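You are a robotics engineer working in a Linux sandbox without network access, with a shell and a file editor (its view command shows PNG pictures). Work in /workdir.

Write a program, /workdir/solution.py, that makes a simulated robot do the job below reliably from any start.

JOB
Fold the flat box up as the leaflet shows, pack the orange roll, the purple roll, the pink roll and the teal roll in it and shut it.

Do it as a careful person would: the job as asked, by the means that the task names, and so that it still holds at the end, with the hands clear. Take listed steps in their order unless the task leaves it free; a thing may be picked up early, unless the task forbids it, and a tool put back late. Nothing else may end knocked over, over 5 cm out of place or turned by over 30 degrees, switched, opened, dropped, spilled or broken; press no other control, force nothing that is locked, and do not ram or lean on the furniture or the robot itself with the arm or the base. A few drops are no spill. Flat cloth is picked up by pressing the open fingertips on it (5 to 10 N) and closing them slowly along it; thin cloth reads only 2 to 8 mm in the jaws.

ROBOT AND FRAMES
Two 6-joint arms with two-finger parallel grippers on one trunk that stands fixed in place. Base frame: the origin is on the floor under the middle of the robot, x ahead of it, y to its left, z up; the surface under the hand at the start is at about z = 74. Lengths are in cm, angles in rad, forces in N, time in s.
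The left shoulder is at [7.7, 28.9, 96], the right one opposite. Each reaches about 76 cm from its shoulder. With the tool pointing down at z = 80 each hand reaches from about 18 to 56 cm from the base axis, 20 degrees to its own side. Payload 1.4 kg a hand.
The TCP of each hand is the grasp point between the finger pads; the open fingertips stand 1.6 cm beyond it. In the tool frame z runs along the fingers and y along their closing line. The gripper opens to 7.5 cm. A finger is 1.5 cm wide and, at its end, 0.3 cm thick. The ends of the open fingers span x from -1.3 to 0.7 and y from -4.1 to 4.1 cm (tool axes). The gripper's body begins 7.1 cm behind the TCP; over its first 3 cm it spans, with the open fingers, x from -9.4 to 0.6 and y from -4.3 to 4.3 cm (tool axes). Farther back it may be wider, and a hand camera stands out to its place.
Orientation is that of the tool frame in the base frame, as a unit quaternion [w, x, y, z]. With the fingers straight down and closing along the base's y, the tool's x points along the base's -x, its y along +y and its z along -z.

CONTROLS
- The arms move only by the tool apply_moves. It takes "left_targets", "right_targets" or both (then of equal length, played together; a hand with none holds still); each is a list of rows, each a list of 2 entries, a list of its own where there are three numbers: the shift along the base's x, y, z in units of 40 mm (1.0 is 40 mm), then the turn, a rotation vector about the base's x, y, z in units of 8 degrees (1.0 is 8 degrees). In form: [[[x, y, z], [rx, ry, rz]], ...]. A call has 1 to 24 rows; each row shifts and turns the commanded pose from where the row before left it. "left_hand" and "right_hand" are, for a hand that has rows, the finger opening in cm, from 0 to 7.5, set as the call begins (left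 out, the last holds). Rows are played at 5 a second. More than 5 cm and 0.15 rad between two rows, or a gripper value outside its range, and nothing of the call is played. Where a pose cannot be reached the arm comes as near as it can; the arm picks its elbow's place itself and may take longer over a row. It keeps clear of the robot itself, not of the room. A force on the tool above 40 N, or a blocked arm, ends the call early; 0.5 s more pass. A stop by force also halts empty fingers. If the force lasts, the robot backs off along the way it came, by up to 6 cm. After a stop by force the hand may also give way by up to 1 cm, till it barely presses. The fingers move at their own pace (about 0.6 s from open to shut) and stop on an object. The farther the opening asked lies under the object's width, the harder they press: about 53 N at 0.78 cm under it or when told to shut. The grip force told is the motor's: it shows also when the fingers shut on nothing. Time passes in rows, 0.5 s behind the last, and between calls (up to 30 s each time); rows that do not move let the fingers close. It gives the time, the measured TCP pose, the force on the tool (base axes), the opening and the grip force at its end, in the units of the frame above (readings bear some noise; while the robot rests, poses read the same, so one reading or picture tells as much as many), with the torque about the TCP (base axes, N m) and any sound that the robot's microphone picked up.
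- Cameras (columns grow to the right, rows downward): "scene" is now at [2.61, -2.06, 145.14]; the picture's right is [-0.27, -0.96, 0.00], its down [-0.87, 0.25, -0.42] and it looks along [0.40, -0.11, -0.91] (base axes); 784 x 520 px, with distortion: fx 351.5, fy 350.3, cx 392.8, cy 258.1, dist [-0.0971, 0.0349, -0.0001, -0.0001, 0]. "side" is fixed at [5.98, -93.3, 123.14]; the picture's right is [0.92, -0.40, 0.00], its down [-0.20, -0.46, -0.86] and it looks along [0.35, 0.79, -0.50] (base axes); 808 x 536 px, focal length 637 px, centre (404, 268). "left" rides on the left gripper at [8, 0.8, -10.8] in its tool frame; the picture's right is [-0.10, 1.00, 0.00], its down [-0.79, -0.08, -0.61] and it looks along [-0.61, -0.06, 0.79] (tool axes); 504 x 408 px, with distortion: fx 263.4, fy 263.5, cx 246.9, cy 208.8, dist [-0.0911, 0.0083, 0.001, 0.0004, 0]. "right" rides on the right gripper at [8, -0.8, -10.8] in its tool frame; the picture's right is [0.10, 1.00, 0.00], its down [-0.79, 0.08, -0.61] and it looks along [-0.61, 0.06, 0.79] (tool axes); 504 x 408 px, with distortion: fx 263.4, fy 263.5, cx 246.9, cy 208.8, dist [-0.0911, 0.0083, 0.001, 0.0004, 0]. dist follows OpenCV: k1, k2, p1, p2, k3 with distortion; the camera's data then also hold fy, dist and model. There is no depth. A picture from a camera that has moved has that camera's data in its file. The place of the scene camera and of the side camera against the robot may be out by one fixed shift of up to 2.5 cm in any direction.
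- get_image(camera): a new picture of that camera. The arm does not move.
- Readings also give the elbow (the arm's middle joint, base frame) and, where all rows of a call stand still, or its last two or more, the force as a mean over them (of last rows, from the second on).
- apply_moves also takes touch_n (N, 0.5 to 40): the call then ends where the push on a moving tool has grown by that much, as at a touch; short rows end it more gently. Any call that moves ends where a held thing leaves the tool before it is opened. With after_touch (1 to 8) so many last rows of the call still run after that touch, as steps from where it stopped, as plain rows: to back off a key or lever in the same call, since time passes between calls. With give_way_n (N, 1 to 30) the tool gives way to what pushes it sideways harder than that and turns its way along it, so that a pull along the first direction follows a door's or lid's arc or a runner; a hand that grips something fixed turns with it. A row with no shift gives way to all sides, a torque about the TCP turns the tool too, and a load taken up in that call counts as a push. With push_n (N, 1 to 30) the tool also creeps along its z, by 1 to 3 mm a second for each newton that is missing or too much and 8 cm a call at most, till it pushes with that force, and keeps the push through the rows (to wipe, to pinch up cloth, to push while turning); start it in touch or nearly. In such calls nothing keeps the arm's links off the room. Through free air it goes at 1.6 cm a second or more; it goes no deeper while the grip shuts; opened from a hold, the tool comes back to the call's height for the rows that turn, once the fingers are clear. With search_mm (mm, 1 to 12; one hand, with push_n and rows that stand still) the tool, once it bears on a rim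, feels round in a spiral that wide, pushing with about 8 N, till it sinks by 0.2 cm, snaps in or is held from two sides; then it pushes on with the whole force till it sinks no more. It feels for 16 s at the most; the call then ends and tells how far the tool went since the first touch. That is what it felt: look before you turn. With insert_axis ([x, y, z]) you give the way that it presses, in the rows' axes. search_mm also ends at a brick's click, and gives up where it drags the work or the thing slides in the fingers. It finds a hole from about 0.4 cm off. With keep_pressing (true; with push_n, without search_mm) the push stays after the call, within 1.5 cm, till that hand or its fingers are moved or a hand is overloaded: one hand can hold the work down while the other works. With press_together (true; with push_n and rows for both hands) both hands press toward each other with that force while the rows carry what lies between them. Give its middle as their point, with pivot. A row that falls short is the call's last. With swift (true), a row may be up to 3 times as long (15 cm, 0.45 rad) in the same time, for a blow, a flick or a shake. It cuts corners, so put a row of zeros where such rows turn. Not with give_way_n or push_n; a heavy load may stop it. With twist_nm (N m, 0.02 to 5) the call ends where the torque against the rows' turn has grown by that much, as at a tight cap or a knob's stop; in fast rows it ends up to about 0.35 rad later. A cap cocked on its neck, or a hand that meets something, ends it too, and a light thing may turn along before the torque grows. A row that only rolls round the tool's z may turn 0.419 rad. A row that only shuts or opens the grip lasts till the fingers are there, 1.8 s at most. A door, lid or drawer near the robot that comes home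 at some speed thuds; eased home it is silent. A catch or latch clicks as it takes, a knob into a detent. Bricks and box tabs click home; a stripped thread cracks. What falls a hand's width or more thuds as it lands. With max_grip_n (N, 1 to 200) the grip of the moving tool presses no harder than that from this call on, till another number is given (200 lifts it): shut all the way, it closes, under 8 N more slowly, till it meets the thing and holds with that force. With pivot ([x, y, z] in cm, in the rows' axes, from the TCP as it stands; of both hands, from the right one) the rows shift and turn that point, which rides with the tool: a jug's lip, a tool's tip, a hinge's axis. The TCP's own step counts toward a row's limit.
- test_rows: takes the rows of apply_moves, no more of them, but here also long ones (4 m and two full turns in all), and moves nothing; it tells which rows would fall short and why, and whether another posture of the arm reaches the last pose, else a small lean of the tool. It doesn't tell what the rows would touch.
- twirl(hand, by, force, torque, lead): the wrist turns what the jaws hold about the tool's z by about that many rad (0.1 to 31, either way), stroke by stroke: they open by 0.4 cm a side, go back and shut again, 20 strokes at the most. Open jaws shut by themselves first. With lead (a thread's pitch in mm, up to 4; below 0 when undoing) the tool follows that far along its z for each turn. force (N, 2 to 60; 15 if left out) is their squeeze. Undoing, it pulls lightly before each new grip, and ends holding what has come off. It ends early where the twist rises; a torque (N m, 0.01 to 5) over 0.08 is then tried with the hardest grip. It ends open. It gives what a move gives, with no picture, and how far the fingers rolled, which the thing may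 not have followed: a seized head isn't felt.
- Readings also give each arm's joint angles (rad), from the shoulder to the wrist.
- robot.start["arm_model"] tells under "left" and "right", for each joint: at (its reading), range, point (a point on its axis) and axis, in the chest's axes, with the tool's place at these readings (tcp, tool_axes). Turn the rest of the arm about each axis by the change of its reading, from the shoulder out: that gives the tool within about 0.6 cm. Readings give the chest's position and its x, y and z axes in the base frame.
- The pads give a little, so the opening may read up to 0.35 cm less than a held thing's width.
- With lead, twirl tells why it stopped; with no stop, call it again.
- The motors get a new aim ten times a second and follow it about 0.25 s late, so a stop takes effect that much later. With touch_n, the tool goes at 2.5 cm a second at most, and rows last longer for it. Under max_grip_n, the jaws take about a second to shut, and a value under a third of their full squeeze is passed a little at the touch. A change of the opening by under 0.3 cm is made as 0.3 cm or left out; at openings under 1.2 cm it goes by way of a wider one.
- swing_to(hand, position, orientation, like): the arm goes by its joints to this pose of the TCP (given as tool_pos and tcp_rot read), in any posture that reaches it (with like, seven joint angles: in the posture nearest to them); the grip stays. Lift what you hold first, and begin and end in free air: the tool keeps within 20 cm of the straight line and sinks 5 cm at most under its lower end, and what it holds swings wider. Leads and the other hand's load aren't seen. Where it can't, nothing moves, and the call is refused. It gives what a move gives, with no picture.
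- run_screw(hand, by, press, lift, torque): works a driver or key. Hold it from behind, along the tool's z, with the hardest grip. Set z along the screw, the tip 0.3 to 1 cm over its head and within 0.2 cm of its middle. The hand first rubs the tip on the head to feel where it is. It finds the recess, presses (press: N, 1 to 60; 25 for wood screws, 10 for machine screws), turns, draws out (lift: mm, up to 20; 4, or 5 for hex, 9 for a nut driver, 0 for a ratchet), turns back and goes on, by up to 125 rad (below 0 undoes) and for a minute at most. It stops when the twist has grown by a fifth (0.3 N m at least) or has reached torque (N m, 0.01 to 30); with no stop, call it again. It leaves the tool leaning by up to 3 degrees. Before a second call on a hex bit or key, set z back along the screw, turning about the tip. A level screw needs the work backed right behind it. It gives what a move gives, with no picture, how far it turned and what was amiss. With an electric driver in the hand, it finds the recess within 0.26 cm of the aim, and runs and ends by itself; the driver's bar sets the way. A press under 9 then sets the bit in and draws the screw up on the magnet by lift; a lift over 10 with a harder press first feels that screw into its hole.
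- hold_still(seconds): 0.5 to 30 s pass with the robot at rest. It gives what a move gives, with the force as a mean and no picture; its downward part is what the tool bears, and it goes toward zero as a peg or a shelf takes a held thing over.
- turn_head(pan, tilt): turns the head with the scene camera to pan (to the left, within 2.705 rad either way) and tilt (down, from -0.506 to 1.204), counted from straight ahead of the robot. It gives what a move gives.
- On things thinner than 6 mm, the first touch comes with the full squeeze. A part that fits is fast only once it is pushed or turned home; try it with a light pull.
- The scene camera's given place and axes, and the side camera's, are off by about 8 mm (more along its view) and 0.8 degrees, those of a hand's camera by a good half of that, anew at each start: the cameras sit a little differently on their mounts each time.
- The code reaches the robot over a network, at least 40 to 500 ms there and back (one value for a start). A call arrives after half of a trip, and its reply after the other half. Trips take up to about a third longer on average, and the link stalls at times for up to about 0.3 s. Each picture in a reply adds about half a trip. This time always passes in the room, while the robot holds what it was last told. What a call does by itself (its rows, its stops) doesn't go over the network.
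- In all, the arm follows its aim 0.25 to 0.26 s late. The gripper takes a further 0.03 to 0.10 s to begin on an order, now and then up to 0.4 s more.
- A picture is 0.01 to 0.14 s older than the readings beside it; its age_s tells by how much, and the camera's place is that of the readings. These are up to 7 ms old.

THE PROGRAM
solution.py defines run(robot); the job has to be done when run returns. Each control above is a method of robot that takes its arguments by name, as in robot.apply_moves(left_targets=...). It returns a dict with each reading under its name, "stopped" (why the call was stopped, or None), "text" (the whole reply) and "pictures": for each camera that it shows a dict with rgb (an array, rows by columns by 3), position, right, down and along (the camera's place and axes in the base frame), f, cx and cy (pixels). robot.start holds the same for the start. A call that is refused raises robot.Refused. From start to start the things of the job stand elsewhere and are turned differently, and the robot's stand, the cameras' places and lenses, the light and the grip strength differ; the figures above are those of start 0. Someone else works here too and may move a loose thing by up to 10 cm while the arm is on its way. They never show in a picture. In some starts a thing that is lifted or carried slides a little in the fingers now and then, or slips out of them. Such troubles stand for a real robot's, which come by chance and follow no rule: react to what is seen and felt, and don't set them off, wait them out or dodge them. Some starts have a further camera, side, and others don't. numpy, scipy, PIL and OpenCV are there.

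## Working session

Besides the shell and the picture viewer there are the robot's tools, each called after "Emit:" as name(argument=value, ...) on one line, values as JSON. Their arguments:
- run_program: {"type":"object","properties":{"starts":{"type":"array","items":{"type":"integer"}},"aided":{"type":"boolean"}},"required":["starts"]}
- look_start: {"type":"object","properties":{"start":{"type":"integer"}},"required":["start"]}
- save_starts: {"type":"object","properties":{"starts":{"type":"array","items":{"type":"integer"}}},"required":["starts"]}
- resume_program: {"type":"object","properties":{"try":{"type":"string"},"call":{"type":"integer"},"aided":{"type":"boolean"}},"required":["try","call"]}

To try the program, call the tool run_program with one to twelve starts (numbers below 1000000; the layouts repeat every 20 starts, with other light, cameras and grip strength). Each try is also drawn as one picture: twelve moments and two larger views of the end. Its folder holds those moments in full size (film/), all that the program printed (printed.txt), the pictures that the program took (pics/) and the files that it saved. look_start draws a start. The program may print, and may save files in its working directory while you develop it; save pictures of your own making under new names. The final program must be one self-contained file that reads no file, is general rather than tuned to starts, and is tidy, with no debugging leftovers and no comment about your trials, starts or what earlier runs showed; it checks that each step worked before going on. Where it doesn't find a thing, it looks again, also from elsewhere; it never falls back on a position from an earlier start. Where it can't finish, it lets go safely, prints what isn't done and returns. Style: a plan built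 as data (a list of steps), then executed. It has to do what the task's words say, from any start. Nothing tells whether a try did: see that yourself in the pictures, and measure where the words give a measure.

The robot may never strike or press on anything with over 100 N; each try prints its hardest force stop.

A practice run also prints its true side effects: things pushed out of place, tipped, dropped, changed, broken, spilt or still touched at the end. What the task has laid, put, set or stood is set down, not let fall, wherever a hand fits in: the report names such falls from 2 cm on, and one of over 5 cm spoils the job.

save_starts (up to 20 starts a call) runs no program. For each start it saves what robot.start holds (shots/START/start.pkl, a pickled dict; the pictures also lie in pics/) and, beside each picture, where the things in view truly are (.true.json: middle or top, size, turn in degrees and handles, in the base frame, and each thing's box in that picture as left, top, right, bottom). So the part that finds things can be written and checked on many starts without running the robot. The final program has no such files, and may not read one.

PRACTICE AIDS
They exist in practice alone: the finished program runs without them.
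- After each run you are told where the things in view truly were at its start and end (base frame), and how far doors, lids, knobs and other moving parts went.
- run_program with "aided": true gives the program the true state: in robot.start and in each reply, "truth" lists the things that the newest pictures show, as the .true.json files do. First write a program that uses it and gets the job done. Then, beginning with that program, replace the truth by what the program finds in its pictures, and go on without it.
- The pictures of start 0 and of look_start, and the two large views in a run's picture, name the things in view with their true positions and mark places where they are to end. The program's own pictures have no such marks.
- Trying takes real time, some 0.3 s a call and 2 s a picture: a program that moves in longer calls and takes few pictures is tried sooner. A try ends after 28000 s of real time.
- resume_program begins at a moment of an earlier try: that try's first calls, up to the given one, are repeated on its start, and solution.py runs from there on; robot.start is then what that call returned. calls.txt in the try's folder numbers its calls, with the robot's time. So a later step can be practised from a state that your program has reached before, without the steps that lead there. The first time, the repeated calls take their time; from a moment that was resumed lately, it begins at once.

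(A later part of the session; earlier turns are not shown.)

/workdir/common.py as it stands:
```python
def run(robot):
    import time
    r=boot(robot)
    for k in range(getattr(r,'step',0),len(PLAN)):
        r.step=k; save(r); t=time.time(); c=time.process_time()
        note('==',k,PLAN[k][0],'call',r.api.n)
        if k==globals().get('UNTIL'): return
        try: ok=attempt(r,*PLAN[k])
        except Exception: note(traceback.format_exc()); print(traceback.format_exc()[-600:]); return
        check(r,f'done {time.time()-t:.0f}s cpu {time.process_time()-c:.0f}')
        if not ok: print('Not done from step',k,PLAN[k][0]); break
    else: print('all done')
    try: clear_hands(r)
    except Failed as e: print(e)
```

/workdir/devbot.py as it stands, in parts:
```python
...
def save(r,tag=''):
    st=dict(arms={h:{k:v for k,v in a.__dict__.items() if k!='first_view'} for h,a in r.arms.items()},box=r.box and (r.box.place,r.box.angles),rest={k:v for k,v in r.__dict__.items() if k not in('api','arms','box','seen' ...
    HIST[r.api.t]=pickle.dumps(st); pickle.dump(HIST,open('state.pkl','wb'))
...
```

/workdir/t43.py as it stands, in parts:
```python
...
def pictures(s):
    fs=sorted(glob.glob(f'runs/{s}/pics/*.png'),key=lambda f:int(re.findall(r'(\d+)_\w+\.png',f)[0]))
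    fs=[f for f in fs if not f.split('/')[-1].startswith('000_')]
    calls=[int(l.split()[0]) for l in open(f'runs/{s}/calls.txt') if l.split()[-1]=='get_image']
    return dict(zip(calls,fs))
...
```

```bash
cd /workdir; cat src/j_plan.py; cat src/g_pack.py
```

```text
# ---------------------------------------------------------------- the steps

HEAD_POSES = (-.15, 1.08), (-.45, 1.0), (.15, 1.0), (-.15, .85)
# Views of the blank for each hand: a place in box axes, and the hand's heading, roll and lean.
VIEWS = {"right": (((2, 0, 16), 0, 0, 0), ((0, -4, 8), 90, 15, 0), ((-2, -8, 8), -60, -20, 0), ((0, -18, 9), 0, 15, -20)),
         "left": (((0, 6, 14), -50, 0, -15), ((0, 8, 9), 0, -20, 0), ((0, 8, 9), -110, 15, -20))}
EARS = "far front ear", "near front ear", "far back ear", "near back ear"
FRONT_SHAPES = LOCKED, *(front_shape(*angles) for angles in ((52, 57, 40), (52, 35, 4), (28, 40, 5), (3, 25, 8)))
LID_SHAPES = RAISED, SHUT, *({**RAISED, "back wall": wall, "lid": lid} for wall, lid in ((50, 28), (54, 58), (85, 82)))
# Grips that lift an edge: the squeeze, and how far behind the crease the thumb stands at most. A flat edge meets only
# the fingertip's rim and needs a hard squeeze, under which the thumb soon slips; a raised one sticks to the pad.
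FLAT_GRIPS = (25, 4), (25, 2.4), (20, .9), (20, 4), (25, .9), (13, 2.4)
CHAIN_GRIPS = (13, 4), (18, 4), (25, 4)         # the thumb must not get onto the narrow wall top
RAISED_GRIPS = (8, 4), (10, 4), (6, 4), (18, 4)
UNTOUCHED = (38.5, -17, -7)     # where the search for a good place begins


def clear_hands(robot):
    """Put back a roll that is held, let go of the box and park both hands."""
    arm, grasp = robot.carrying or (None, None)
    if arm and holds_roll(arm):
        robot.travel(arm, lifted(grasp, OVER_WALLS))
        set_down(robot, arm, grasp)
    robot.carrying = None
    for arm in sorted(robot.arms.values(), key=lambda arm: arm is robot.bracing):
        if arm is robot.bracing:
            let_go(robot)
        elif robot.box and robot.clearance(arm, arm.goal, arm.opening, other=False) < 1.5:
            robot.move(arm, grip=WIDE if arm.opening > 4 else 3.5, squeeze=200, wait=4)
            p, R = arm.pose(arm.goal)
            if arm.margin(arm.joints(p - 4 * R[:, 2], R), 0) > 0:
                robot.move(arm, (p - 4 * R[:, 2], R), step=1)
            robot.rise(arm)
    for name in ("right", "left"):
        robot.park(robot.arms[name])


def see_box(robot, view):
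    """Find the box in a scene picture, wherever it has got to and whatever has sprung back; the view, placed against it."""
    known = robot.box
    changes = known and (LID_SHAPES if known.angles["back wall"] > 10 else FRONT_SHAPES if front_bend(known) > 30 else None)
    shapes = [known.folded(change) for change in changes] if changes else [known]
    guesses = [box for box in [find_box(view, shape) for shape in shapes] + shapes if box]
    if not guesses:
        raise Failed("the box cannot be seen")
    return robot.look("scene", slid=1.5, guesses=guesses, view=view)


def find_things(robot):
    """With the hands clear, find the box, the leaflet and the rolls; the head turns further if one is not seen."""
    clear_hands(robot)
    robot.rolls = {colour: place for colour, place in robot.rolls.items() if colour in robot.packed}
    for pan, tilt in HEAD_POSES:
        robot.take(robot.api.turn_head(pan=pan, tilt=tilt))
        try:
            view = see_box(robot, robot.view("scene"))
        except Failed as trouble:
            missing = str(trouble)
            continue
        see_packed(robot, view)
        for colour in SPOTS.keys() - robot.rolls.keys():
            lies_badly(robot, view, colour)
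        robot.leaflet = robot.leaflet or find_leaflet(view)
        missing = [f"the {colour} roll" for colour in SPOTS if colour not in robot.rolls] + ["the leaflet"] * (not robot.leaflet)
        if not missing:
            return
        missing = " and ".join(missing) + " cannot be seen"
    raise Failed(missing)


def survey(robot):
    robot.leaflet = None
    find_things(robot)
    robot.tray, robot.brink = list(robot.rolls.values()), min(SURE_TABLE, robot.box.place[0] - 7)


def calibrate(robot, name):
    """Look at the blank in several postures, which tells how far the arm's readings are off."""
    arm = robot.arms[name]

    def serves(pose):
        return merit(robot, arm, [pose]) > 1 and len(card_edges(arm.lens(pose), robot.box)[0]) > 110

    robot.park(robot.other(arm))
    for spot, angle, roll, lean in VIEWS[name]:
        poses = (placed(robot.box.at(spot + vec(x, y, 0)), tool(turn(UP, angle + swung) @ Y, roll, lean + more))
                 for x in (0, -4, 4) for y in (0, 5, 10) for swung in (0, -25, 25) for more in (0, -15, -30, -45, 15))
        for pose in itertools.islice(filter(serves, poses), 1):
            robot.travel(arm, pose, WIDE)
            robot.look(name, slid=0)
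    robot.park(arm)
    robot.look("scene", slid=0)
    note("cal", name, np.degrees(arm.offset).round(1))


def panel_needs(robot, name):
    stages = (0, plan_thumb), (18, plan_curl), (75, plan_thumb)
    return [({name: angle}, planner, [name]) for angle, planner in stages if angle > robot.box.angles[name] - 30]


def lift_off(robot, chain):
    """Fold a chain of panels until its edge stays high enough to be pinched; where one grip slips, the next is tried."""
    flat, raised = itertools.cycle(CHAIN_GRIPS if len(chain) > 1 else FLAT_GRIPS), itertools.cycle(RAISED_GRIPS)
    for _ in range(12):
        rest = sum(robot.box.angles[name] for name in chain)
        if rest >= PINCHED:
            return
        fold(robot, chain, *next(flat if rest < 2 else raised))
    raise Failed(f"the {chain[-1]} does not come off the table")


def vantage(robot, arm, name, shapes):
    """How sharply, and from which pose, a hand camera tells a crease's angle best, by edges that stand against the table."""
    box, parent = robot.box, PANELS[name][0]
    creases = [name] + [other for other in NAMES[1:] if other != name and box.angles[other]]
    known = np.diag(np.r_[1, 1, 1, .05, .05, .05, 20, np.full(len(creases) - 1, 4)] ** -2)
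    middle = (2 * box.on(parent, OUTLINES[parent].mean(0)) + box.crease(name)[0]) / 3

    def sharpness(pose, shape):
        lens = arm.lens(pose)
        points, normals, owners = card_edges(lens, shape)
        if len(points) < 40:
            return 0
        bare = shape.cast(lens.eye, lens.rays(lens.project(points) + 7 * normals))[0] == 0
        J = edge_rates(lens, shape, points[bare], normals[bare], owners[bare], creases)
        return np.linalg.inv(J.T @ J / 9 + known)[6, 6] ** -.5

    def rate(pose):
        return merit(robot, arm, [pose], touching=()) > 1.5 and min(sharpness(pose, shape) for shape in shapes)

    axes = [tool(turn(UP, angle) @ X, 0, lean) for angle in range(0, 360, 30) for lean in (-20, 0, 20, 40)]
    return best_of([placed(middle - far * R @ arm.camera[1][:, 2], R, arm.camera[0]) for R in axes for far in (23, 29)], rate)


def face(robot, arm, name, shapes):
    """Take a hand camera to where it tells these shapes of the box apart."""
    rating, pose = vantage(robot, arm, name, shapes)
    note(f"vantage {rating:.1f}")
    if not rating:
        raise Failed(f"no view of the {name}")
    robot.travel(arm, pose, WIDE)


def measure(robot, arm, name):
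    """Look from close by how far a panel stands up."""
    face(robot, arm, name, [robot.box.folded({name: robot.box.angles[name] + off}) for off in (-10, 8)])
    robot.look(arm.name, {name: (0, 88), **{ear: (-10, 0) for ear in family(name)[1:]}}, 1.5)
    check(robot, "measured")


def stand_up(robot, name, wished):
    """Fold a panel until it stays upright by itself; with each push a little less will do."""
    if robot.box.angles[name] >= PINCHED:       # a try that broke off may have left it anywhere
        with contextlib.suppress(Failed):
            measure(robot, robot.arms["right"], name)
    make_room(robot, panel_needs(robot, name), wished)
    for enough in (84, 83, 80, 78, 77, 76):
        lift_off(robot, [name])
        measure(robot, curl(robot, [name]) if robot.box.angles[name] < 48 else flatten(robot, [name], 160), name)
        if robot.box.angles[name] >= enough:
            return
    raise Failed(f"the {name} does not stay up")


def turn_ear(robot, name, least):
    """Fold an ear in; it is folded again where the hand was held up well short of its plan."""
    make_room(robot, [({}, plan_ear, ear) for ear in EARS if robot.box.angles[ear] < 40], UNTOUCHED, .7)
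    for enough in (77, 74, least):
        hoped = fold_ear(robot, name)
        if robot.box.angles[name] >= max(least, min(enough, hoped - 5)):
            return
    raise Failed(f"the {name} does not stay in")


def ready_to_roll(box):
    return box.angles["front wall"] > 13 and front_bend(box) > 38


def lift_front(robot):
    """Crease the front wall and the wall top so far that the inner wall can be rolled in. Returns the hand's place for that."""
    for _ in range(4):
        if front_bend(robot.box) > 30:
            make_room(robot, [({}, plan_roll)], (37, -14, -15), .5)
            cut = face_front(robot)
            if ready_to_roll(robot.box):
                return cut
        let_go(robot)
        if front_bend(robot.box) < PINCHED and robot.box.angles["front wall"] < 12:
            make_room(robot, [({}, plan_thumb, FRONT[1:])], (38.5, -15, -10))
            lift_off(robot, FRONT[1:])
        make_room(robot, [({}, plan_raise), (front_shape(25, 45, 0), plan_roll)], (37, -14, -15), .7)
        raise_front(robot)
    raise Failed("the front wall does not stay up")


def lock_front(robot):
    """Roll the inner wall in and press it home. Its tabs click as they go in, and without them the front wall springs back."""
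    if robot.box.angles["front wall"] < 80:
        cut = lift_front(robot)
        robot.clicks = 0
        roll_front(robot, cut)
        find_things(robot)
        check(robot, "rolled")
    for _ in range(3):
        if robot.box.angles["front wall"] > 80:
            press_home(robot)
            find_things(robot)
            check(robot, "pressed")
        if robot.clicks >= 2:
            break
    if robot.box.angles["front wall"] < 80:
        raise Failed("the tabs do not go into their slots")


def last_needs(robot, angles):
    return [(angles, plan_lid)] + [(angles, plan_carry, colour) for colour in SPOTS if colour not in robot.packed]


def lift_back(robot):
    if robot.box.angles["back wall"] < 10:
        flap = [({}, plan_thumb, ["flap"])] if robot.box.angles["flap"] < PINCHED else []
        make_room(robot, flap + [({"flap": max(17, robot.box.angles["flap"])}, plan_back)] + last_needs(robot, RAISED), (37, -12, 0))
        lift_off(robot, ["flap"])
        arm = raise_back(robot)
        check(robot, "back")
        robot.look(arm.name, {"back wall": (0, 45), "flap": (20, 80)})
    if robot.box.angles["back wall"] < 10:
        raise Failed("the back wall does not stay up")


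def pack(robot, *colours):
    for colour in colours:
        for tries in range(4):
            if colour in robot.packed or colour not in robot.rolls:
                break
            if in_box(robot.box, robot.rolls[colour]):
                nudge(robot, colour)
            else:
                carry(robot, colour, fussy=tries < 2)
        if np.abs(robot.box.local(robot.rolls.get(colour, (0, 99)))).max() > 5.6:
            raise Failed(f"the {colour} roll is not seen in the box")
        robot.packed.add(colour)


def is_shut(box):
    return box.angles["back wall"] + box.angles["lid"] > 176


def close(robot):
    """Shut the lid, and see with the hands clear that it stays shut."""
    if not is_shut(robot.box):
        make_room(robot, [({}, plan_lid)], (35, -12, 0), .6)
        shut_lid(robot)
        find_things(robot)
        check(robot, "shut")
    if not is_shut(robot.box):
        raise Failed("the lid springs open")


PLAN = [
    ("find the blank, the rolls and the leaflet", survey),
    ("measure the right arm", calibrate, "right"),
    ("measure the left arm", calibrate, "left"),
    ("measure again where the things are", survey),
    ("fold the far side up", stand_up, "far side", UNTOUCHED),
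    ("fold the near side up", stand_up, "near side", UNTOUCHED),
    ("fold the far back ear in", turn_ear, "far back ear", 78),
    ("fold the far front ear in", turn_ear, "far front ear", 68),
    ("fold the near front ear in", turn_ear, "near front ear", 68),
    ("fold the near back ear in", turn_ear, "near back ear", 78),
    ("fold the front wall up", lift_front),
    ("roll the inner wall in and lock its tabs", lock_front),
    ("fold the far wing in", stand_up, "far wing", (39, -12, 0)),
    ("fold the near wing in", stand_up, "near wing", (39, -12, 0)),
    ("fold the flap in and the back wall up", lift_back),
    *((f"pack the {colour} roll", pack, *list(SPOTS)[:k + 1]) for k, colour in enumerate(SPOTS)),
    ("see that all rolls lie at their places", pack, *SPOTS),
    ("shut the lid", close),
]


def attempt(robot, text, action, *arguments):
    """Do a step; after a mishap, clear the hands, look round and try again. Tells whether it worked."""
    robot.wary = 0
    for again in range(7):
        try:
            if again and action is not survey:
                find_things(robot)
            action(robot, *arguments)
            return True
        except Exception as trouble:        # a failed check, a refused call, or a fit that breaks down on a poor picture
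            print(f"Trying to {text}: {trouble}")
            note("FAILED", trouble)
            check(robot, "failed")
    return False


# ---------------------------------------------------------------- packing the rolls

SPOTS = {"orange": (-3.3, -3.3), "purple": (3.3, -3.3), "pink": (-3.3, 3.3), "teal": (3.3, 3.3)}
ON_ROLL, OVER_WALLS = vec(-.35, 0, TIP - .8), 5.5

# Points on a finger's lower part: x, distance beyond the pad, z (tool axes).
FINGER_POINTS = np.array([(x, y, z) for z, edge, thick in ((1.7, -.7, .28), (1, -1.4, .38), (0, -2.1, .55), (-1, -2.8, .75),
                                                            (-2, -3.5, 1.15), (-3.5, -4.5, 1.75), (-5, -5.8, 2.35))
                          for x in np.linspace(edge, .55, 5) for y in (0, thick)])


def on_roll(middle, heading, lean):
    return placed(vec(*middle[:2], ROLL_FLOOR + 1.45), tool(turn(UP, heading) @ X, 0, lean), ON_ROLL)


def grasp_ratings(robot, arm, colour, middle, lean, opening):
    """For each heading of the jaws, how well the hand takes a roll at this place."""
    poses = [on_roll(middle, heading, lean) for heading in range(0, 360, 15)]
    q = np.array([joints_of(arm, [lifted(pose, by) for pose in poses]) for by in (0, OVER_WALLS)])
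    finger = FINGER_POINTS + Y * opening / 2
    points = np.array([p + np.vstack([finger, finger * [1, -1, 1]]) @ R.T for p, R in poses])
    gaps = [robot.box.distances(points)[..., 1:].min(-1)]
    gaps += [cylinder_distance(points, place, ROLL_RADIUS, ROLL_FLOOR + ROLL_HEIGHT) for name, place in robot.rolls.items() if name != colour]
    room = robot.clearance(arm, q, opening, touching=NAMES + ["rolls"], other=False).min(0)
    return np.min([arm.margin(q).min(0) * 10 - .5, room, 2 * np.min(gaps, (0, 2)) - .3, np.full(len(poses), 1.8)], 0)


def plan_carry(robot, colour):
    """The arm, the lean and the two headings that take a roll to its place in the box."""
    options = []
    for arm in robot.arms.values():
        for lean in range(-35, 36, 7):
            takes = grasp_ratings(robot, arm, colour, robot.rolls[colour], lean, WIDE)
            puts = grasp_ratings(robot, arm, colour, robot.box.at((*SPOTS[colour], 0)), lean, 6.4)
            room = min(takes.max(), puts.max())
            headings = [15 * ratings.argmax() for ratings in (takes, puts)]
            options.append((min(room * 2, room + 2 - abs(lean) / 35 + .3 * (arm.name == "left")), (arm, lean, *headings)))
    return max(options, key=lambda option: option[0])


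def see_rolls(robot, view):
    """Note where the rolls are that show in a picture, and name them."""
    found = {colour: find_roll(view, colour) for colour in SPOTS}
    found = {colour: place for colour, place in found.items() if place is not None}
    robot.rolls.update(found)
    return found


def see_packed(robot, view):
    """Note which of the rolls in a picture lie at their places, clear of where the lid's wings and flap come down."""
    for colour, place in see_rolls(robot, view).items():
        place, leeway = robot.box.local(place), .5 * (colour in robot.packed)
        robot.packed.discard(colour)
        if np.abs(place).max() < 4.3 + leeway and np.linalg.norm(place - SPOTS[colour]) < 1.8 + leeway:
            robot.packed.add(colour)


def in_box(box, place):
    return np.abs(box.local(place)).max() < 7.5


def lies_badly(robot, view, colour):
    """Whether a picture shows a roll standing, leaning or lying on others; its place is then noted."""
    middle, axis = roll_pose(view, colour) or (None, UP)
    if middle is None or axis[2] > .99 and middle[2] < ROLL_FLOOR + ROLL_HEIGHT:
        return False
    robot.rolls[colour] = middle[:2]
    robot.packed.discard(colour)
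    return True


def inspect(robot, arm, colour):
    robot.move(arm, wait=1)
    view = robot.look(arm.name)
    see_packed(robot, view)
    lies_badly(robot, view, colour)


def holds_roll(arm):
    return abs(arm.opening + .2 - 2 * ROLL_RADIUS) < .7


def set_down(robot, arm, pose):
    robot.lower(arm, lifted(pose, -.4), OVER_WALLS + .9, 4.7)
    robot.move(arm, wait=1)
    robot.move(arm, grip=6.4, wait=4)
    robot.carrying = None
    robot.rise(arm, OVER_WALLS)


def plan_nudge(robot, colour):
    """The arm, and its pose over a roll, from which the fingertips get to the roll and can draw it to any side."""
    top = vec(*robot.rolls[colour], ROLL_FLOOR + ROLL_HEIGHT / 2)
    goal = robot.box.at((*SPOTS[colour], ROLL_HEIGHT / 2)) if in_box(robot.box, top) else top

    def rate(option):
        arm, lean, pose = option
        low = merit(robot, arm, [placed(point, pose[1]) for point in (top, goal)], 0, touching=["rolls"], other=False)
        return min(low, merit(robot, arm, [pose], touching=(), other=False) + 1, 1.5) * (1 - abs(lean + 20) / 120)

    return best_of([(arm, lean, placed(top + 6 * UP, tool(turn(UP, heading) @ X, 0, lean)))
                    for arm in robot.arms.values() for lean in (-20, -35, 0, 20) for heading in range(0, 360, 20)], rate)


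def draw_out(robot, arm, pose):
    """Lift the shut fingertips off a roll. Where they cannot open, it is wedged on them and is levered off against the floor."""
    tip, R = pose[0] + TIP * pose[1][:, 2], pose[1]
    for axis in [R[:, 0], R[:, 1]] * 3:
        robot.move(arm, lifted(pose, 2.4), step=.6)
        robot.move(arm, grip=3.2, squeeze=200, wait=5)
        if arm.opening > 2.8:
            break
        robot.move(arm, *(placed(tip - .2 * UP, turn(axis, angle) @ R) for angle in (0, 18, -18, 0)), step=.6, grip=0)
    robot.move(arm, lifted(pose, 5), step=1)
    robot.move(arm, grip=WIDE, wait=3)


def nudge(robot, colour):
    """With the shut fingertips, push a roll over or off what it leans on, or draw a flat one by its core to its place."""
    rating, (arm, _, above) = plan_nudge(robot, colour)
    note("nudge", colour, arm.name, _, rating)
    if rating <= 0:
        raise Failed(f"no hand gets at the {colour} roll")
    robot.make_way(arm, [above])
    robot.travel(arm, above, WIDE)
    view = robot.view(arm.name)
    if lies_badly(robot, view, colour):
        middle, axis = roll_pose(view, colour)
    elif colour in see_rolls(robot, view):
        middle, axis = vec(*robot.rolls[colour], ROLL_FLOOR + ROLL_HEIGHT / 2), UP
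    else:
        raise Failed(f"the {colour} roll is not where it was")
    inside, downhill = in_box(robot.box, middle), unit(axis * vec(1, 1, 0))
    way = ((robot.box.at((*SPOTS[colour], 0)) if inside else vec(*np.mean(robot.tray, 0), 0)) - middle) * vec(1, 1, 0)
    if axis[2] < .1:
        downhill *= np.sign(downhill @ way)
        start, way = middle - 2.6 * downhill + .6 * UP, 4.2 * downhill
    elif middle[2] > ROLL_FLOOR + .6 * ROLL_HEIGHT:
        downhill = unit(downhill + unit(way) * (inside or not downhill.any()))
        start, way = vec(*(middle - 4.4 * downhill)[:2], ROLL_FLOOR + ROLL_HEIGHT + .7), 5 * downhill
    else:
        start, way = middle + .2 * UP, way if inside else 3 * unit(way)
    if inside:
        start[:2] = robot.box.at((*np.clip(robot.box.local(start), -6.2, 6.2), 0))[:2]
    trace("way", middle, axis, way)
    robot.move(arm, grip=0, wait=3)
    top = middle[2] + 5.4 - start[2]
    robot.lower(arm, placed(start, above[1]), top, top - 1.6)
    p, R = arm.pose(arm.goal)
    robot.move(arm, (p + way + .7 * unit(way), R), (p + way, R), step=.4, wait=1)
    draw_out(robot, arm, (p + way, R))
    inspect(robot, arm, colour)


def carry(robot, colour, fussy):
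    """Take a roll across its rim and set it down at its place in the box; it is left alone if the rolls have been moved."""
    def room():
        return grasp_ratings(robot, arm, colour, robot.rolls[colour], lean, WIDE)[taking // 15]

    arm, lean, taking, putting = planned(robot, plan_carry, colour)
    note("pack", colour, arm.name, lean, taking, putting)
    expected, spot = robot.rolls[colour], vec(*SPOTS[colour], 0)
    robot.make_way(arm, [lifted(on_roll(*where, lean), 3) for where in ((expected, taking), (robot.box.at(spot), putting))])
    robot.travel(arm, lifted(on_roll(expected, taking, lean), OVER_WALLS), WIDE)
    hoped = room()
    view = robot.view(arm.name)
    if lies_badly(robot, view, colour):
        return nudge(robot, colour)
    if colour not in see_rolls(robot, view):
        raise Failed(f"the {colour} roll is not where it was")
    trace("room", hoped, room(), robot.rolls[colour] - expected)
    if np.linalg.norm(robot.rolls[colour] - expected) > (2 if fussy else 3.2) or room() < min(1.2 if fussy else .5, hoped - .4):
        return
    grasp = on_roll(robot.rolls[colour], taking, lean)
    robot.lower(arm, grasp, 4.6, 2.7)
    robot.move(arm, grip=0, squeeze=20, wait=6)
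    if not holds_roll(arm):
        raise Failed(f"the fingers missed the {colour} roll")
    robot.carrying = arm, grasp
    del robot.rolls[colour]
    robot.rise(arm, OVER_WALLS)
    robot.travel(arm, lifted(on_roll(robot.box.at(spot), putting, lean), OVER_WALLS))
    if not holds_roll(arm):
        raise Failed(f"the {colour} roll slipped")
    view = robot.view(arm.name)
    p, R = arm.now
    held = p + R @ ON_ROLL
    seen = find_roll(view, colour, held[2] - 1.45)
    askew = np.zeros(2) if seen is None else R[:2, 0] * np.clip((seen - held[:2]) @ R[:2, 0], -1.2, 1.2)
    trace("askew", askew, seen is None)
    robot.look(arm.name, view=view)
    set_down(robot, arm, on_roll(robot.box.at(spot)[:2] - askew, putting, lean))
    inspect(robot, arm, colour)
```

```bash
cd /workdir; export OMP_NUM_THREADS=1 OPENBLAS_NUM_THREADS=1; cat tu.py; ls runs | tail -80 | tr '\n' ' '; python3 tu.py 'runs/11*_start*' | cut -c1-200 | tail -70
```

```text
import sys,re,glob
o=[]
for d in sorted(glob.glob(sys.argv[1])):
    try: L=open(d+'/notes.txt').read().split('\n')
    except OSError: continue
    t=[l for l in L if ' tuck (' in l]; sh=[l for l in L if l.startswith('shut (')]
    if t and sh: o.append((' '.join(sorted({re.findall(r'\(.*?\)',x)[0].replace(' ','') for x in t})),d[5:].replace('start',''),re.findall(r'\(.*?\)',sh[0])[0].replace(' ',''),re.findall(r'B\S+',t[0])[0],'t%d'%(len(t)-len(sh)),'s%d'%len(sh)))
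o.sort()
for i in range(0,len(o),3): print(' | '.join(' '.join(x).ljust(46) for x in o[i:i+3]))
112_start27 112_start28 112_start30 112_start31 112_start32 112_start33 112_start34 112_start35 112_start39 113_start40 113_start41 113_start43 113_start45 113_start46 113_start48 113_start49 113_start52 113_start55 113_start56 113_start57 113_start58 114_start60 114_start61 114_start62 114_start63 114_start65 114_start68 114_start70 114_start72 114_start74 114_start75 114_start76 114_start77 115_start61 115_start72 115_start74 115_start75 116_start80 116_start84 116_start86 116_start87 116_start89 116_start90 116_start91 116_start92 116_start93 116_start94 116_start98 116_start99 117_start0 117_start11 117_start14 117_start17 117_start3 117_start6 118_start0 118_start14 118_start3 118_start6 119_start0 119_start11 119_start14 119_start3 120_start0 120_start11 120_start12 120_start14 120_start6 121_start101 121_start102 121_start103 121_start105 121_start106 121_start108 121_start110 121_start112 121_start115 121_start116 121_start117 121_start118 (0,-1) 110_9 (0,1) B38,-10,0 t1 s1             | (10,-1) 110_0 (0,1) B37,-13,-6 t0 s2           | (10,-1) 110_1 (-10,1) B40,-13,2 t4 s1         
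(10,-1) 110_16 (-10,1) B41,-11,1 t1 s1         | (10,-1) 110_5 (0,1) B38,-13,-5 t1 s1           | (10,-1) 110_6 (0,1) B40,-10,-3 t0 s1          
(10,-1) 112_22 (-10,1) B42,-12,3 t1 s1         | (10,-1) 112_23 (-10,1) B42,-12,-2 t2 s1        | (10,-1) 112_24 (0,1) B40,-11,-3 t1 s1         
(10,-1) 112_27 (0,1) B40,-10,-2 t1 s1          | (10,-1) 112_30 (-10,1) B39,-12,-2 t1 s1        | (10,-1) 112_32 (-20,1) B41,-10,5 t2 s1        
(10,-1) 112_34 (-10,1) B40,-12,-1 t1 s1        | (10,-1) 112_39 (0,1) B41,-12,-1 t0 s2          | (10,-1) 113_40 (0,1) B38,-12,-7 t2 s1         
(10,-1) 113_43 (0,1) B39,-12,-2 t2 s1          | (10,-1) 113_45 (-10,1) B38,-12,-13 t1 s1       | (10,-1) 113_46 (-10,1) B41,-10,-8 t1 s1       
(10,-1) 113_49 (0,1) B38,-11,-2 t2 s1          | (10,-1) 113_52 (0,1) B40,-12,-3 t1 s1          | (10,-1) 113_56 (-10,1) B41,-11,-3 t1 s1       
(10,-1) 113_57 (-20,1) B42,-9,6 t9 s3          | (10,-1) 113_58 (0,1) B38,-12,-7 t2 s1          | (10,-1) 114_61 (-10,1) B38,-13,5 t1 s1        
(10,-1) 114_76 (0,1) B41,-12,-8 t1 s1          | (10,-1) 114_77 (-10,1) B39,-12,-1 t1 s1        | (10,-1) 116_80 (0,1) B39,-10,-4 t1 s1         
(10,-1) 116_84 (-10,1) B39,-12,-4 t1 s1        | (10,-1) 116_87 (-10,1) B41,-11,1 t1 s1         | (10,-1) 116_89 (0,1) B40,-10,-1 t1 s1         
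(10,-1) 116_90 (0,1) B39,-9,-8 t1 s1           | (10,-1) 116_92 (-10,1) B40,-11,-8 t1 s1        | (10,-1) 116_94 (0,1) B39,-10,-3 t1 s1         
(10,-1) 116_99 (0,1) B40,-11,-3 t1 s1          | (10,-1) (20,-1) 113_48 (0,1) B39,-16,-8 t6 s2  | (20,-1) 112_28 (-20,1) B44,-13,8 t0 s1        
(20,-1) 112_33 (0,1) B38,-17,-11 t1 s1         | (20,-1) 113_41 (-10,1) B38,-13,-3 t1 s1        | (20,-1) 113_55 (-10,1) B42,-12,-7 t2 s1       
(20,-1) 114_62 (-30,1) B46,-7,11 t3 s1         | (20,-1) 114_68 (0,1) B41,-15,-7 t1 s1          | (20,-1) 114_75 (0,1) B43,-10,0 t1 s1          
(20,-1) 116_91 (0,1) B40,-14,-11 t1 s1         | (20,-1) 116_93 (-10,1) B38,-17,-8 t1 s1        | (20,-1) 116_98 (-10,1) B41,-12,-6 t1 s1       
(30,-1) 114_63 (-10,1) B40,-17,-11 t1 s1      
```

```bash
cd /workdir; cat t48.py; cat t49.py; cat runs/121_start108/printed.txt | tail -20; cat mk.sh; cat e42.py | head -80
```

```text
import json,sys,pickle,glob,re,types,numpy as np
from PIL import Image
from t43 import pictures
G={}; exec(''.join(open(f).read() for f in sorted(glob.glob('/workdir/src/[a-y]_*.py'))),G); globals().update({k:v for k,v in G.items() if k!='__builtins__'})
G.update(trace=lambda *a:0,note=lambda *a:0,check=lambda *a:0,looked=lambda r,c,f,t:print('  fit',f.agree,f.count,[round(x[0]) for x in t]))
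def pic(f): j=json.load(open(f[:-3]+'json')); j['rgb']=np.array(Image.open(f).convert('RGB')); return j
def robot(start,f):
    api=types.SimpleNamespace(start=pickle.load(open(f'shots/{start%20}/start.pkl','rb')),get_image=lambda camera:{'pictures':{camera:pic(f)}})
    r=Robot(api)
    for a in r.arms.values(): a.reading=a.pose(PARKED[a.name]); a.accept()
    return r
if __name__=='__main__':
    P=pictures('121_start117')
    for k in P:
        if 0: j=pic(P[k]); print(k,np.round(j['position'],1),np.round(j['along'],2))
    for k in (184,186,188,190):
        r=robot(117,P[k]); r.box=Box((38,-19,0)).folded({'far side':70}); v=r.view('scene'); print(k,find_box(v,r.box).place)
        try: see_box(r,v); print(r.box.place)
        except Failed as e: print(e)
    P=pictures('121_start118')
    for k in (1170,1178,1188,1234):
        r=robot(118,P[k]); r.arms['left'].opening=5.2; r.box=Box((38.2,-13.1,-2),{**{n:90 for n in NAMES[1:]},**RAISED}); v=r.view('left'); print(k,len(card_edges(v,r.box)[0]))
        try: r.look('left',view=v); print(r.box.place)
        except Failed as e: print(e)
from t48 import *
import cv2
ims=[]
def snap(r,c,fit,t):
    view,box=fit.view,fit.box; print('  fit',fit.agree,fit.count)
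    s=1.2; im=cv2.resize(view.rgb[:,:,::-1],None,fx=s,fy=s); P,N,O=card_edges(view,box); off,ok=edge_offsets(view,P,N,3)
    for u,o,k in zip(view.project(P),off,ok): cv2.circle(im,tuple(int(v) for v in (u+.5)*s),2,(0,255,0) if k and abs(o)<1.5 else (0,255,255) if k else (0,0,255),-1)
    ims.append(im)
G['looked']=snap
P=pictures('121_start118')
for k in (1188,1234):
    r=robot(118,P[k]); r.arms['left'].opening=5.2; r.box=Box((38.2,-13.1,-2),{**{n:90 for n in NAMES[1:]},**RAISED}); v=r.view('left')
    try: r.look('left',view=v)
    except Failed as e: print(e)
cv2.imwrite('v/m.png',np.hstack(ims))
Trying to shut the lid: the box is not seen where it should be
Trying to shut the lid: the flap does not go in
Trying to shut the lid: the flap does not go in
Trying to shut the lid: the flap does not go in
Trying to shut the lid: the arms cannot reach the box as they need to
Trying to shut the lid: the arms cannot reach the box as they need to
Trying to shut the lid: the box is not seen where it should be
Not done: shut the lid
#!/bin/bash
cd /workdir; cat src/[a-y]_*.py devbot.py common.py $1 > solution.py; python3 -m py_compile solution.py
RESUME=""
```

```bash
cd /workdir; export OMP_NUM_THREADS=1 OPENBLAS_NUM_THREADS=1; cat pm.py; python3 -c "
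from t43 import pictures
P=pictures('121_start108')
print([(k,v.split('_')[-1][:-4]) for k,v in P.items() if k>1100])"; ls runs/121_start108 runs/121_start108/film
```

```text
# pm.py RUN from to [cols]: montage of the program's pictures between two calls
from t43 import *
from PIL import Image,ImageDraw
P=pictures(sys.argv[1]); ks=[k for k in P if int(sys.argv[2])<=k<=int(sys.argv[3])]; c=int(sys.argv[4]) if len(sys.argv)>4 else 4
w,h=420,340
W=Image.new('RGB',(w*c,h*((len(ks)+c-1)//c)))
for i,k in enumerate(ks):
    m=Image.open(P[k]).convert('RGB').resize((w,h)); ImageDraw.Draw(m).text((4,4),str(k),fill=(255,255,0)); W.paste(m,(w*(i%c),h*(i//c)))
W.save('v/m.png')
[(1117, 'right'), (1119, 'right'), (1144, 'right'), (1149, 'right'), (1171, 'right'), (1175, 'right'), (1193, 'right'), (1212, 'right'), (1237, 'right'), (1258, 'right'), (1260, 'right'), (1285, 'right'), (1287, 'right'), (1314, 'right'), (1316, 'right'), (1336, 'right'), (1371, 'right'), (1394, 'right'), (1399, 'right'), (1405, 'right'), (1413, 'right'), (1415, 'right'), (1421, 'right'), (1428, 'right'), (1430, 'right'), (1437, 'right'), (1444, 'right'), (1447, 'right'), (1454, 'right'), (1461, 'right'), (1467, 'right'), (1490, 'left'), (1516, 'left'), (1541, 'left'), (1567, 'left'), (1575, 'scene'), (1589, 'left'), (1615, 'left'), (1641, 'left'), (1667, 'left'), (1674, 'scene'), (1689, 'left'), (1715, 'left'), (1740, 'left'), (1766, 'left'), (1773, 'scene'), (1776, 'right'), (1788, 'right'), (1790, 'right'), (1803, 'right'), (1805, 'right'), (1818, 'right'), (1834, 'left'), (1859, 'left'), (1883, 'left'), (1908, 'left'), (1916, 'scene'), (1919, 'right'), (1933, 'right'), (1935, 'right'), (1949, 'right'), (1951, 'right'), (1967, 'right'), (1969, 'right'), (1983, 'right'), (1985, 'right'), (1999, 'right'),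 (2001, 'right'), (2015, 'right'), (2020, 'scene'), (2023, 'right'), (2037, 'right'), (2039, 'right'), (2053, 'right'), (2055, 'right'), (2069, 'right'), (2072, 'right'), (2086, 'right'), (2088, 'right'), (2102, 'right'), (2104, 'right'), (2118, 'right'), (2123, 'scene'), (2126, 'right'), (2141, 'right')]
runs/121_start108:
calls.txt
film
film.png
pics
printed.txt
solution.py

runs/121_start108/film:
00_0s.png
01_99s.png
02_206s.png
03_515s.png
04_897s.png
05_1369s.png
06_1881s.png
07_2529s.png
08_3111s.png
09_3553s.png
10_3937s.png
11_4453s.png
```

```bash
cd /workdir; export OMP_NUM_THREADS=1 OPENBLAS_NUM_THREADS=1; python3 pm.py 121_start108 1460 1773 4; sed -n '1488,1520p' runs/121_start108/calls.txt | cut -c1-260
```

```text
1488 2984.3 s apply_moves
1489 2985.6 s apply_moves
1490 2985.8 s get_image
1491 2995.8 s apply_moves
1492 2996.9 s apply_moves
1493 2998.0 s apply_moves
1494 2999.7 s apply_moves
1495 3001.4 s apply_moves
1496 3003.1 s apply_moves
1497 3004.8 s apply_moves
1498 3006.5 s apply_moves
1499 3008.2 s apply_moves
1500 3009.9 s apply_moves
1501 3011.6 s apply_moves
1502 3013.3 s apply_moves
1503 3015.0 s apply_moves
1504 3016.7 s apply_moves
1505 3018.4 s apply_moves
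1506 3020.1 s apply_moves
1507 3021.8 s apply_moves
1508 3023.5 s apply_moves
1509 3025.2 s apply_moves
1510 3026.9 s apply_moves
1511 3028.7 s apply_moves
1512 3030.4 s apply_moves
1513 3032.1 s apply_moves
1514 3034.1 s apply_moves
1515 3036.2 s apply_moves
1516 3036.4 s get_image
1517 3045.2 s apply_moves
1518 3046.3 s apply_moves
1519 3048.0 s apply_moves
1520 3049.8 s apply_moves
```

View /workdir/v/m.png

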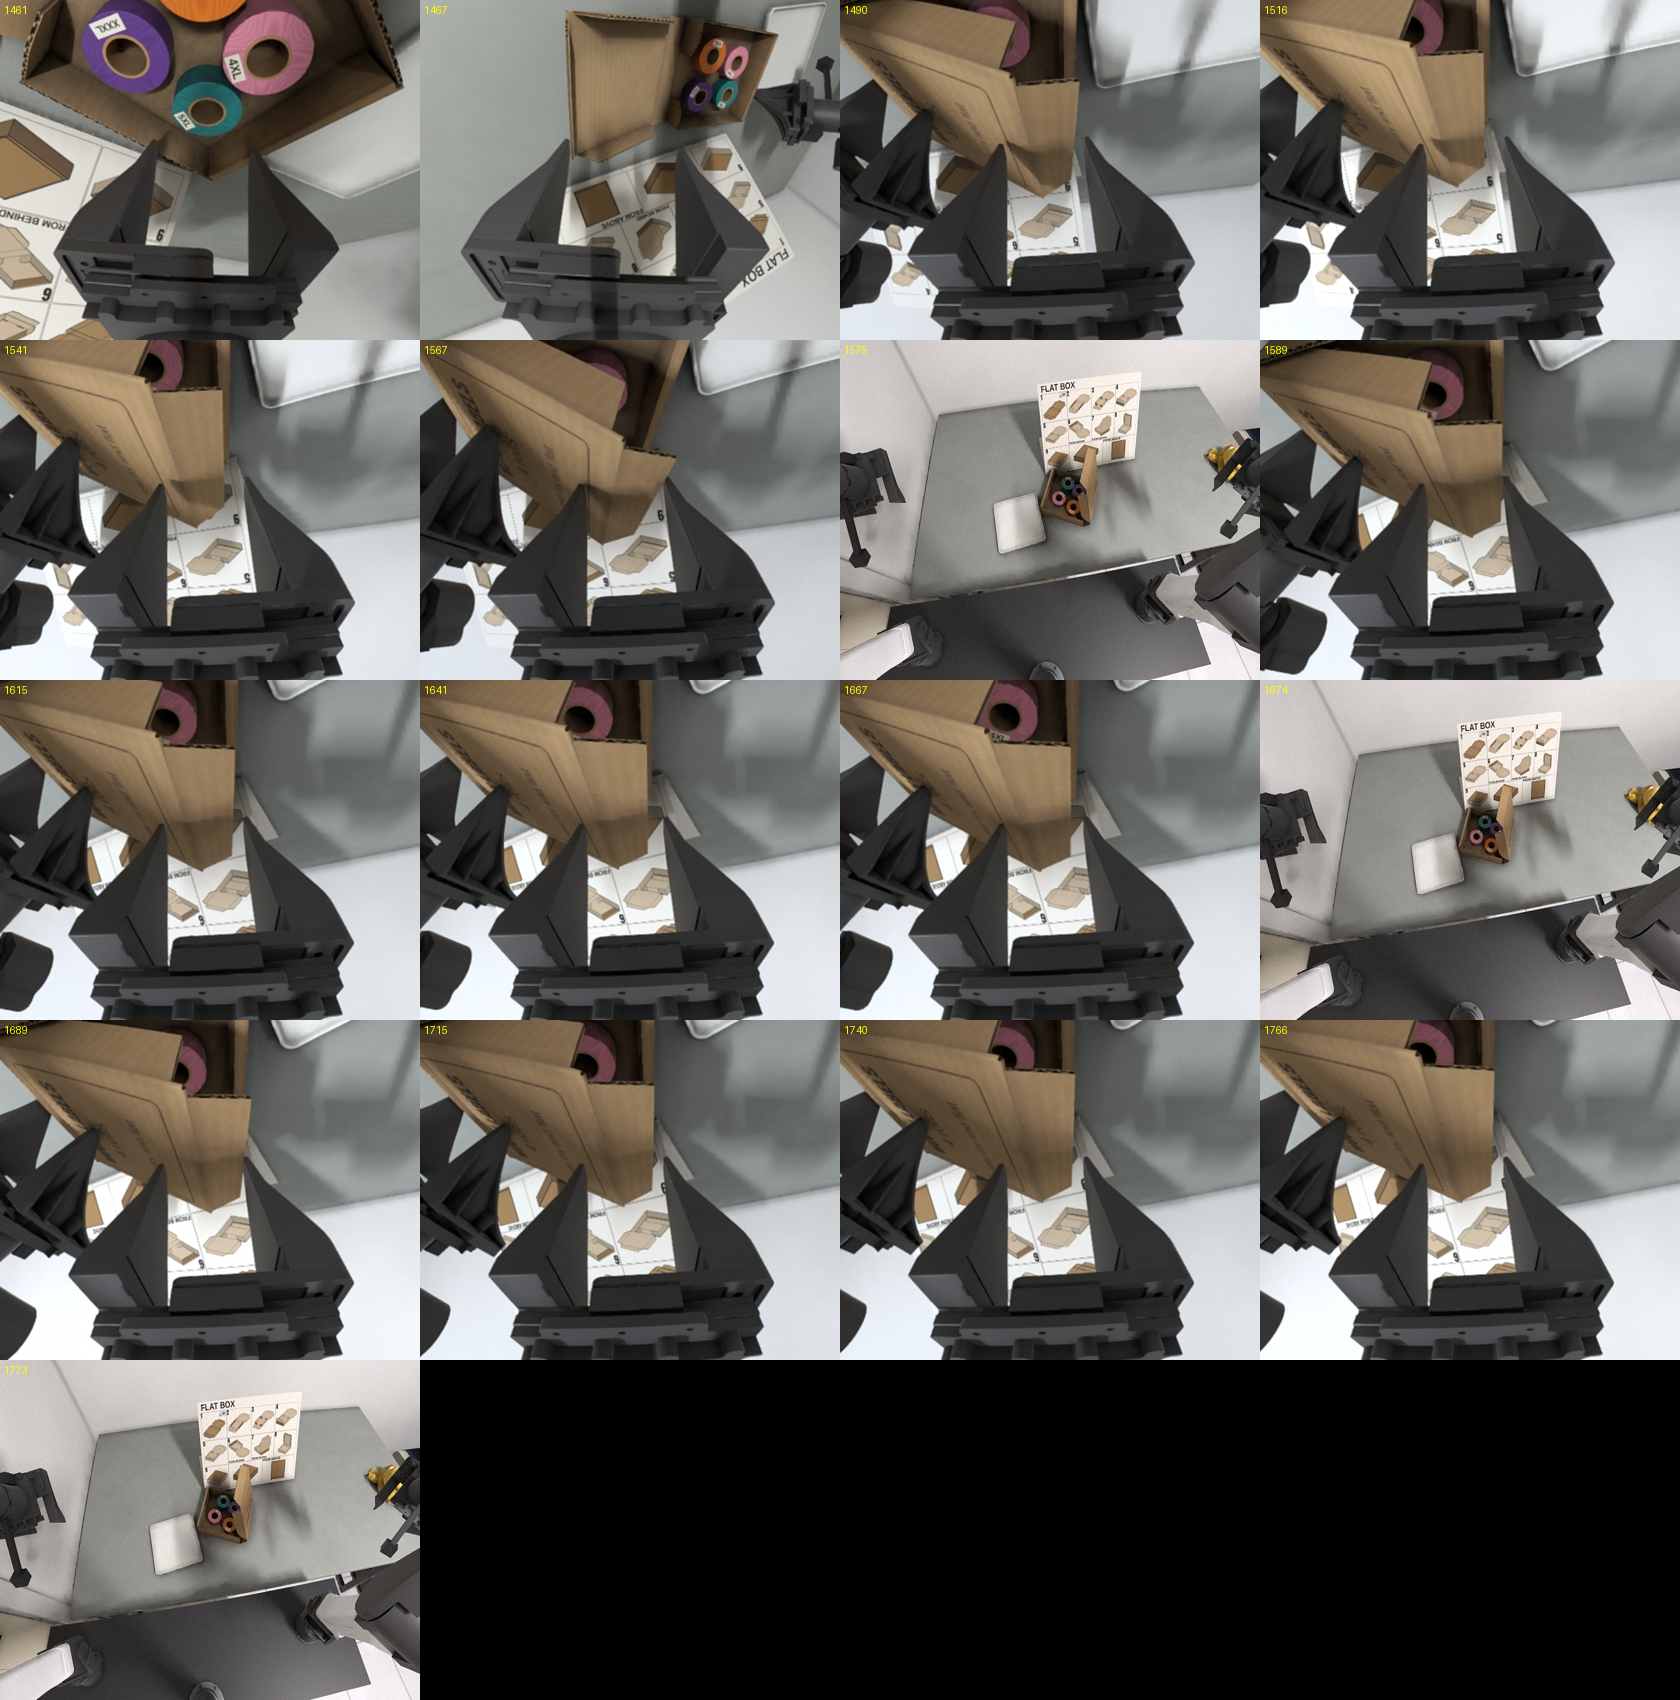

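```bash
cd /workdir; python3 -c "
from PIL import Image
a=[Image.open('runs/121_start108/film/'+f) for f in ('08_3111s.png','09_3553s.png')]
print([i.size for i in a])
W=Image.new('RGB',(sum(i.size[0] for i in a),a[0].size[1])); x=0
for i in a: W.paste(i,(x,0)); x+=i.size[0]
W.save('v/m.png')"; awk '$2>3100 && $2<3125' runs/121_start108/calls.txt | head -20; grep -n "tuck" -A28 runs/113_start48/notes.txt | cut -c1-220 | head -120
```

```text
[(640, 400), (640, 400)]
1548 3100.7 s apply_moves
1549 3102.4 s apply_moves
1550 3104.1 s apply_moves
1551 3105.9 s apply_moves
1552 3107.6 s apply_moves
1553 3109.3 s apply_moves
1554 3111.0 s apply_moves
1555 3112.7 s apply_moves
1556 3114.4 s apply_moves
1557 3116.1 s apply_moves
1558 3117.9 s apply_moves
1559 3119.7 s apply_moves
1560 3121.4 s apply_moves
1561 3123.1 s apply_moves
1562 3124.8 s apply_moves
166:1388 tuck (20, -1) fbe90/89 bw91/90 lid61/61 flap50/37 B39,-16,-8 d0.5,1.7,1.9
167:1414 tuck (20, -1) bw82/90 lid69/65 flap32/38 B39,-16,-9 d1.1,1.0,1.0
168:1441 tuck (20, -1) B39,-15,-8 d1.0,1.1,1.4
169:1468 tuck (20, -1) bw79/90 lid66/62 flap25/40 B39,-14,-3 d0.6,1.3,2.1
170-FAILED the flap does not go in
171-1468 failed B39,-14,-3 d0.6,1.3,2.1
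172-shut (-10, 1) [3.  9.5 2.6] [ 0.  -0.7 -0.7]
173:1490 tuck (10, -1) bw84/90 lid74/67 flap25/35 B39,-13,-6 d1.2,1.1,1.3
174:1506 tuck (10, -1) lid75/73 flap-3/36 B39,-14,-5 d1.2,0.5,1.8
175:1532 tuck (10, -1) lid74/57 flap-42/39 B39,-14,-9 d0.8,1.0,0.8
176:1548 tuck (10, -1) lid73/70 flap-50/87 B39,-14,-9 d1.0,0.8,1.3
177-FAILED the flap does not go in
178-1548 failed B39,-14,-9 d1.0,0.8,1.3
179-room ['plan_lid'] 0 0.0 None
180-room ['plan_lid'] 0 0.0 None
181-FAILED the arms cannot reach the box as they need to
182-1556 failed bw79/54 lid66/58 flap-41/50 B43,-4,9 d0.7,1.9,1.3
183-room ['plan_lid'] 0 0.0 None
184-room ['plan_lid'] 0 0.0 None
185-FAILED the arms cannot reach the box as they need to
186-1560 failed B43,-4,9 d1.6,1.0,1.1
187-room ['plan_lid'] 0 0.0 None
188-room ['plan_lid'] 0 0.0 None
189-FAILED the arms cannot reach the box as they need to
190-1564 failed B43,-4,9 d1.7,0.9,1.1
191-room ['plan_lid'] 0 0.0 None
192-room ['plan_lid'] 0 0.0 None
193-FAILED the arms cannot reach the box as they need to
194-1568 failed B43,-4,9 d1.8,0.9,1.1
195-room ['plan_lid'] 0 0.0 None
196-room ['plan_lid'] 0 0.0 None
197-FAILED the arms cannot reach the box as they need to
198-1572 failed B43,-4,9 d1.8,0.9,1.1
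199-1572 done 1284s cpu 291 B43,-4,9 d1.8,0.9,1.1
```

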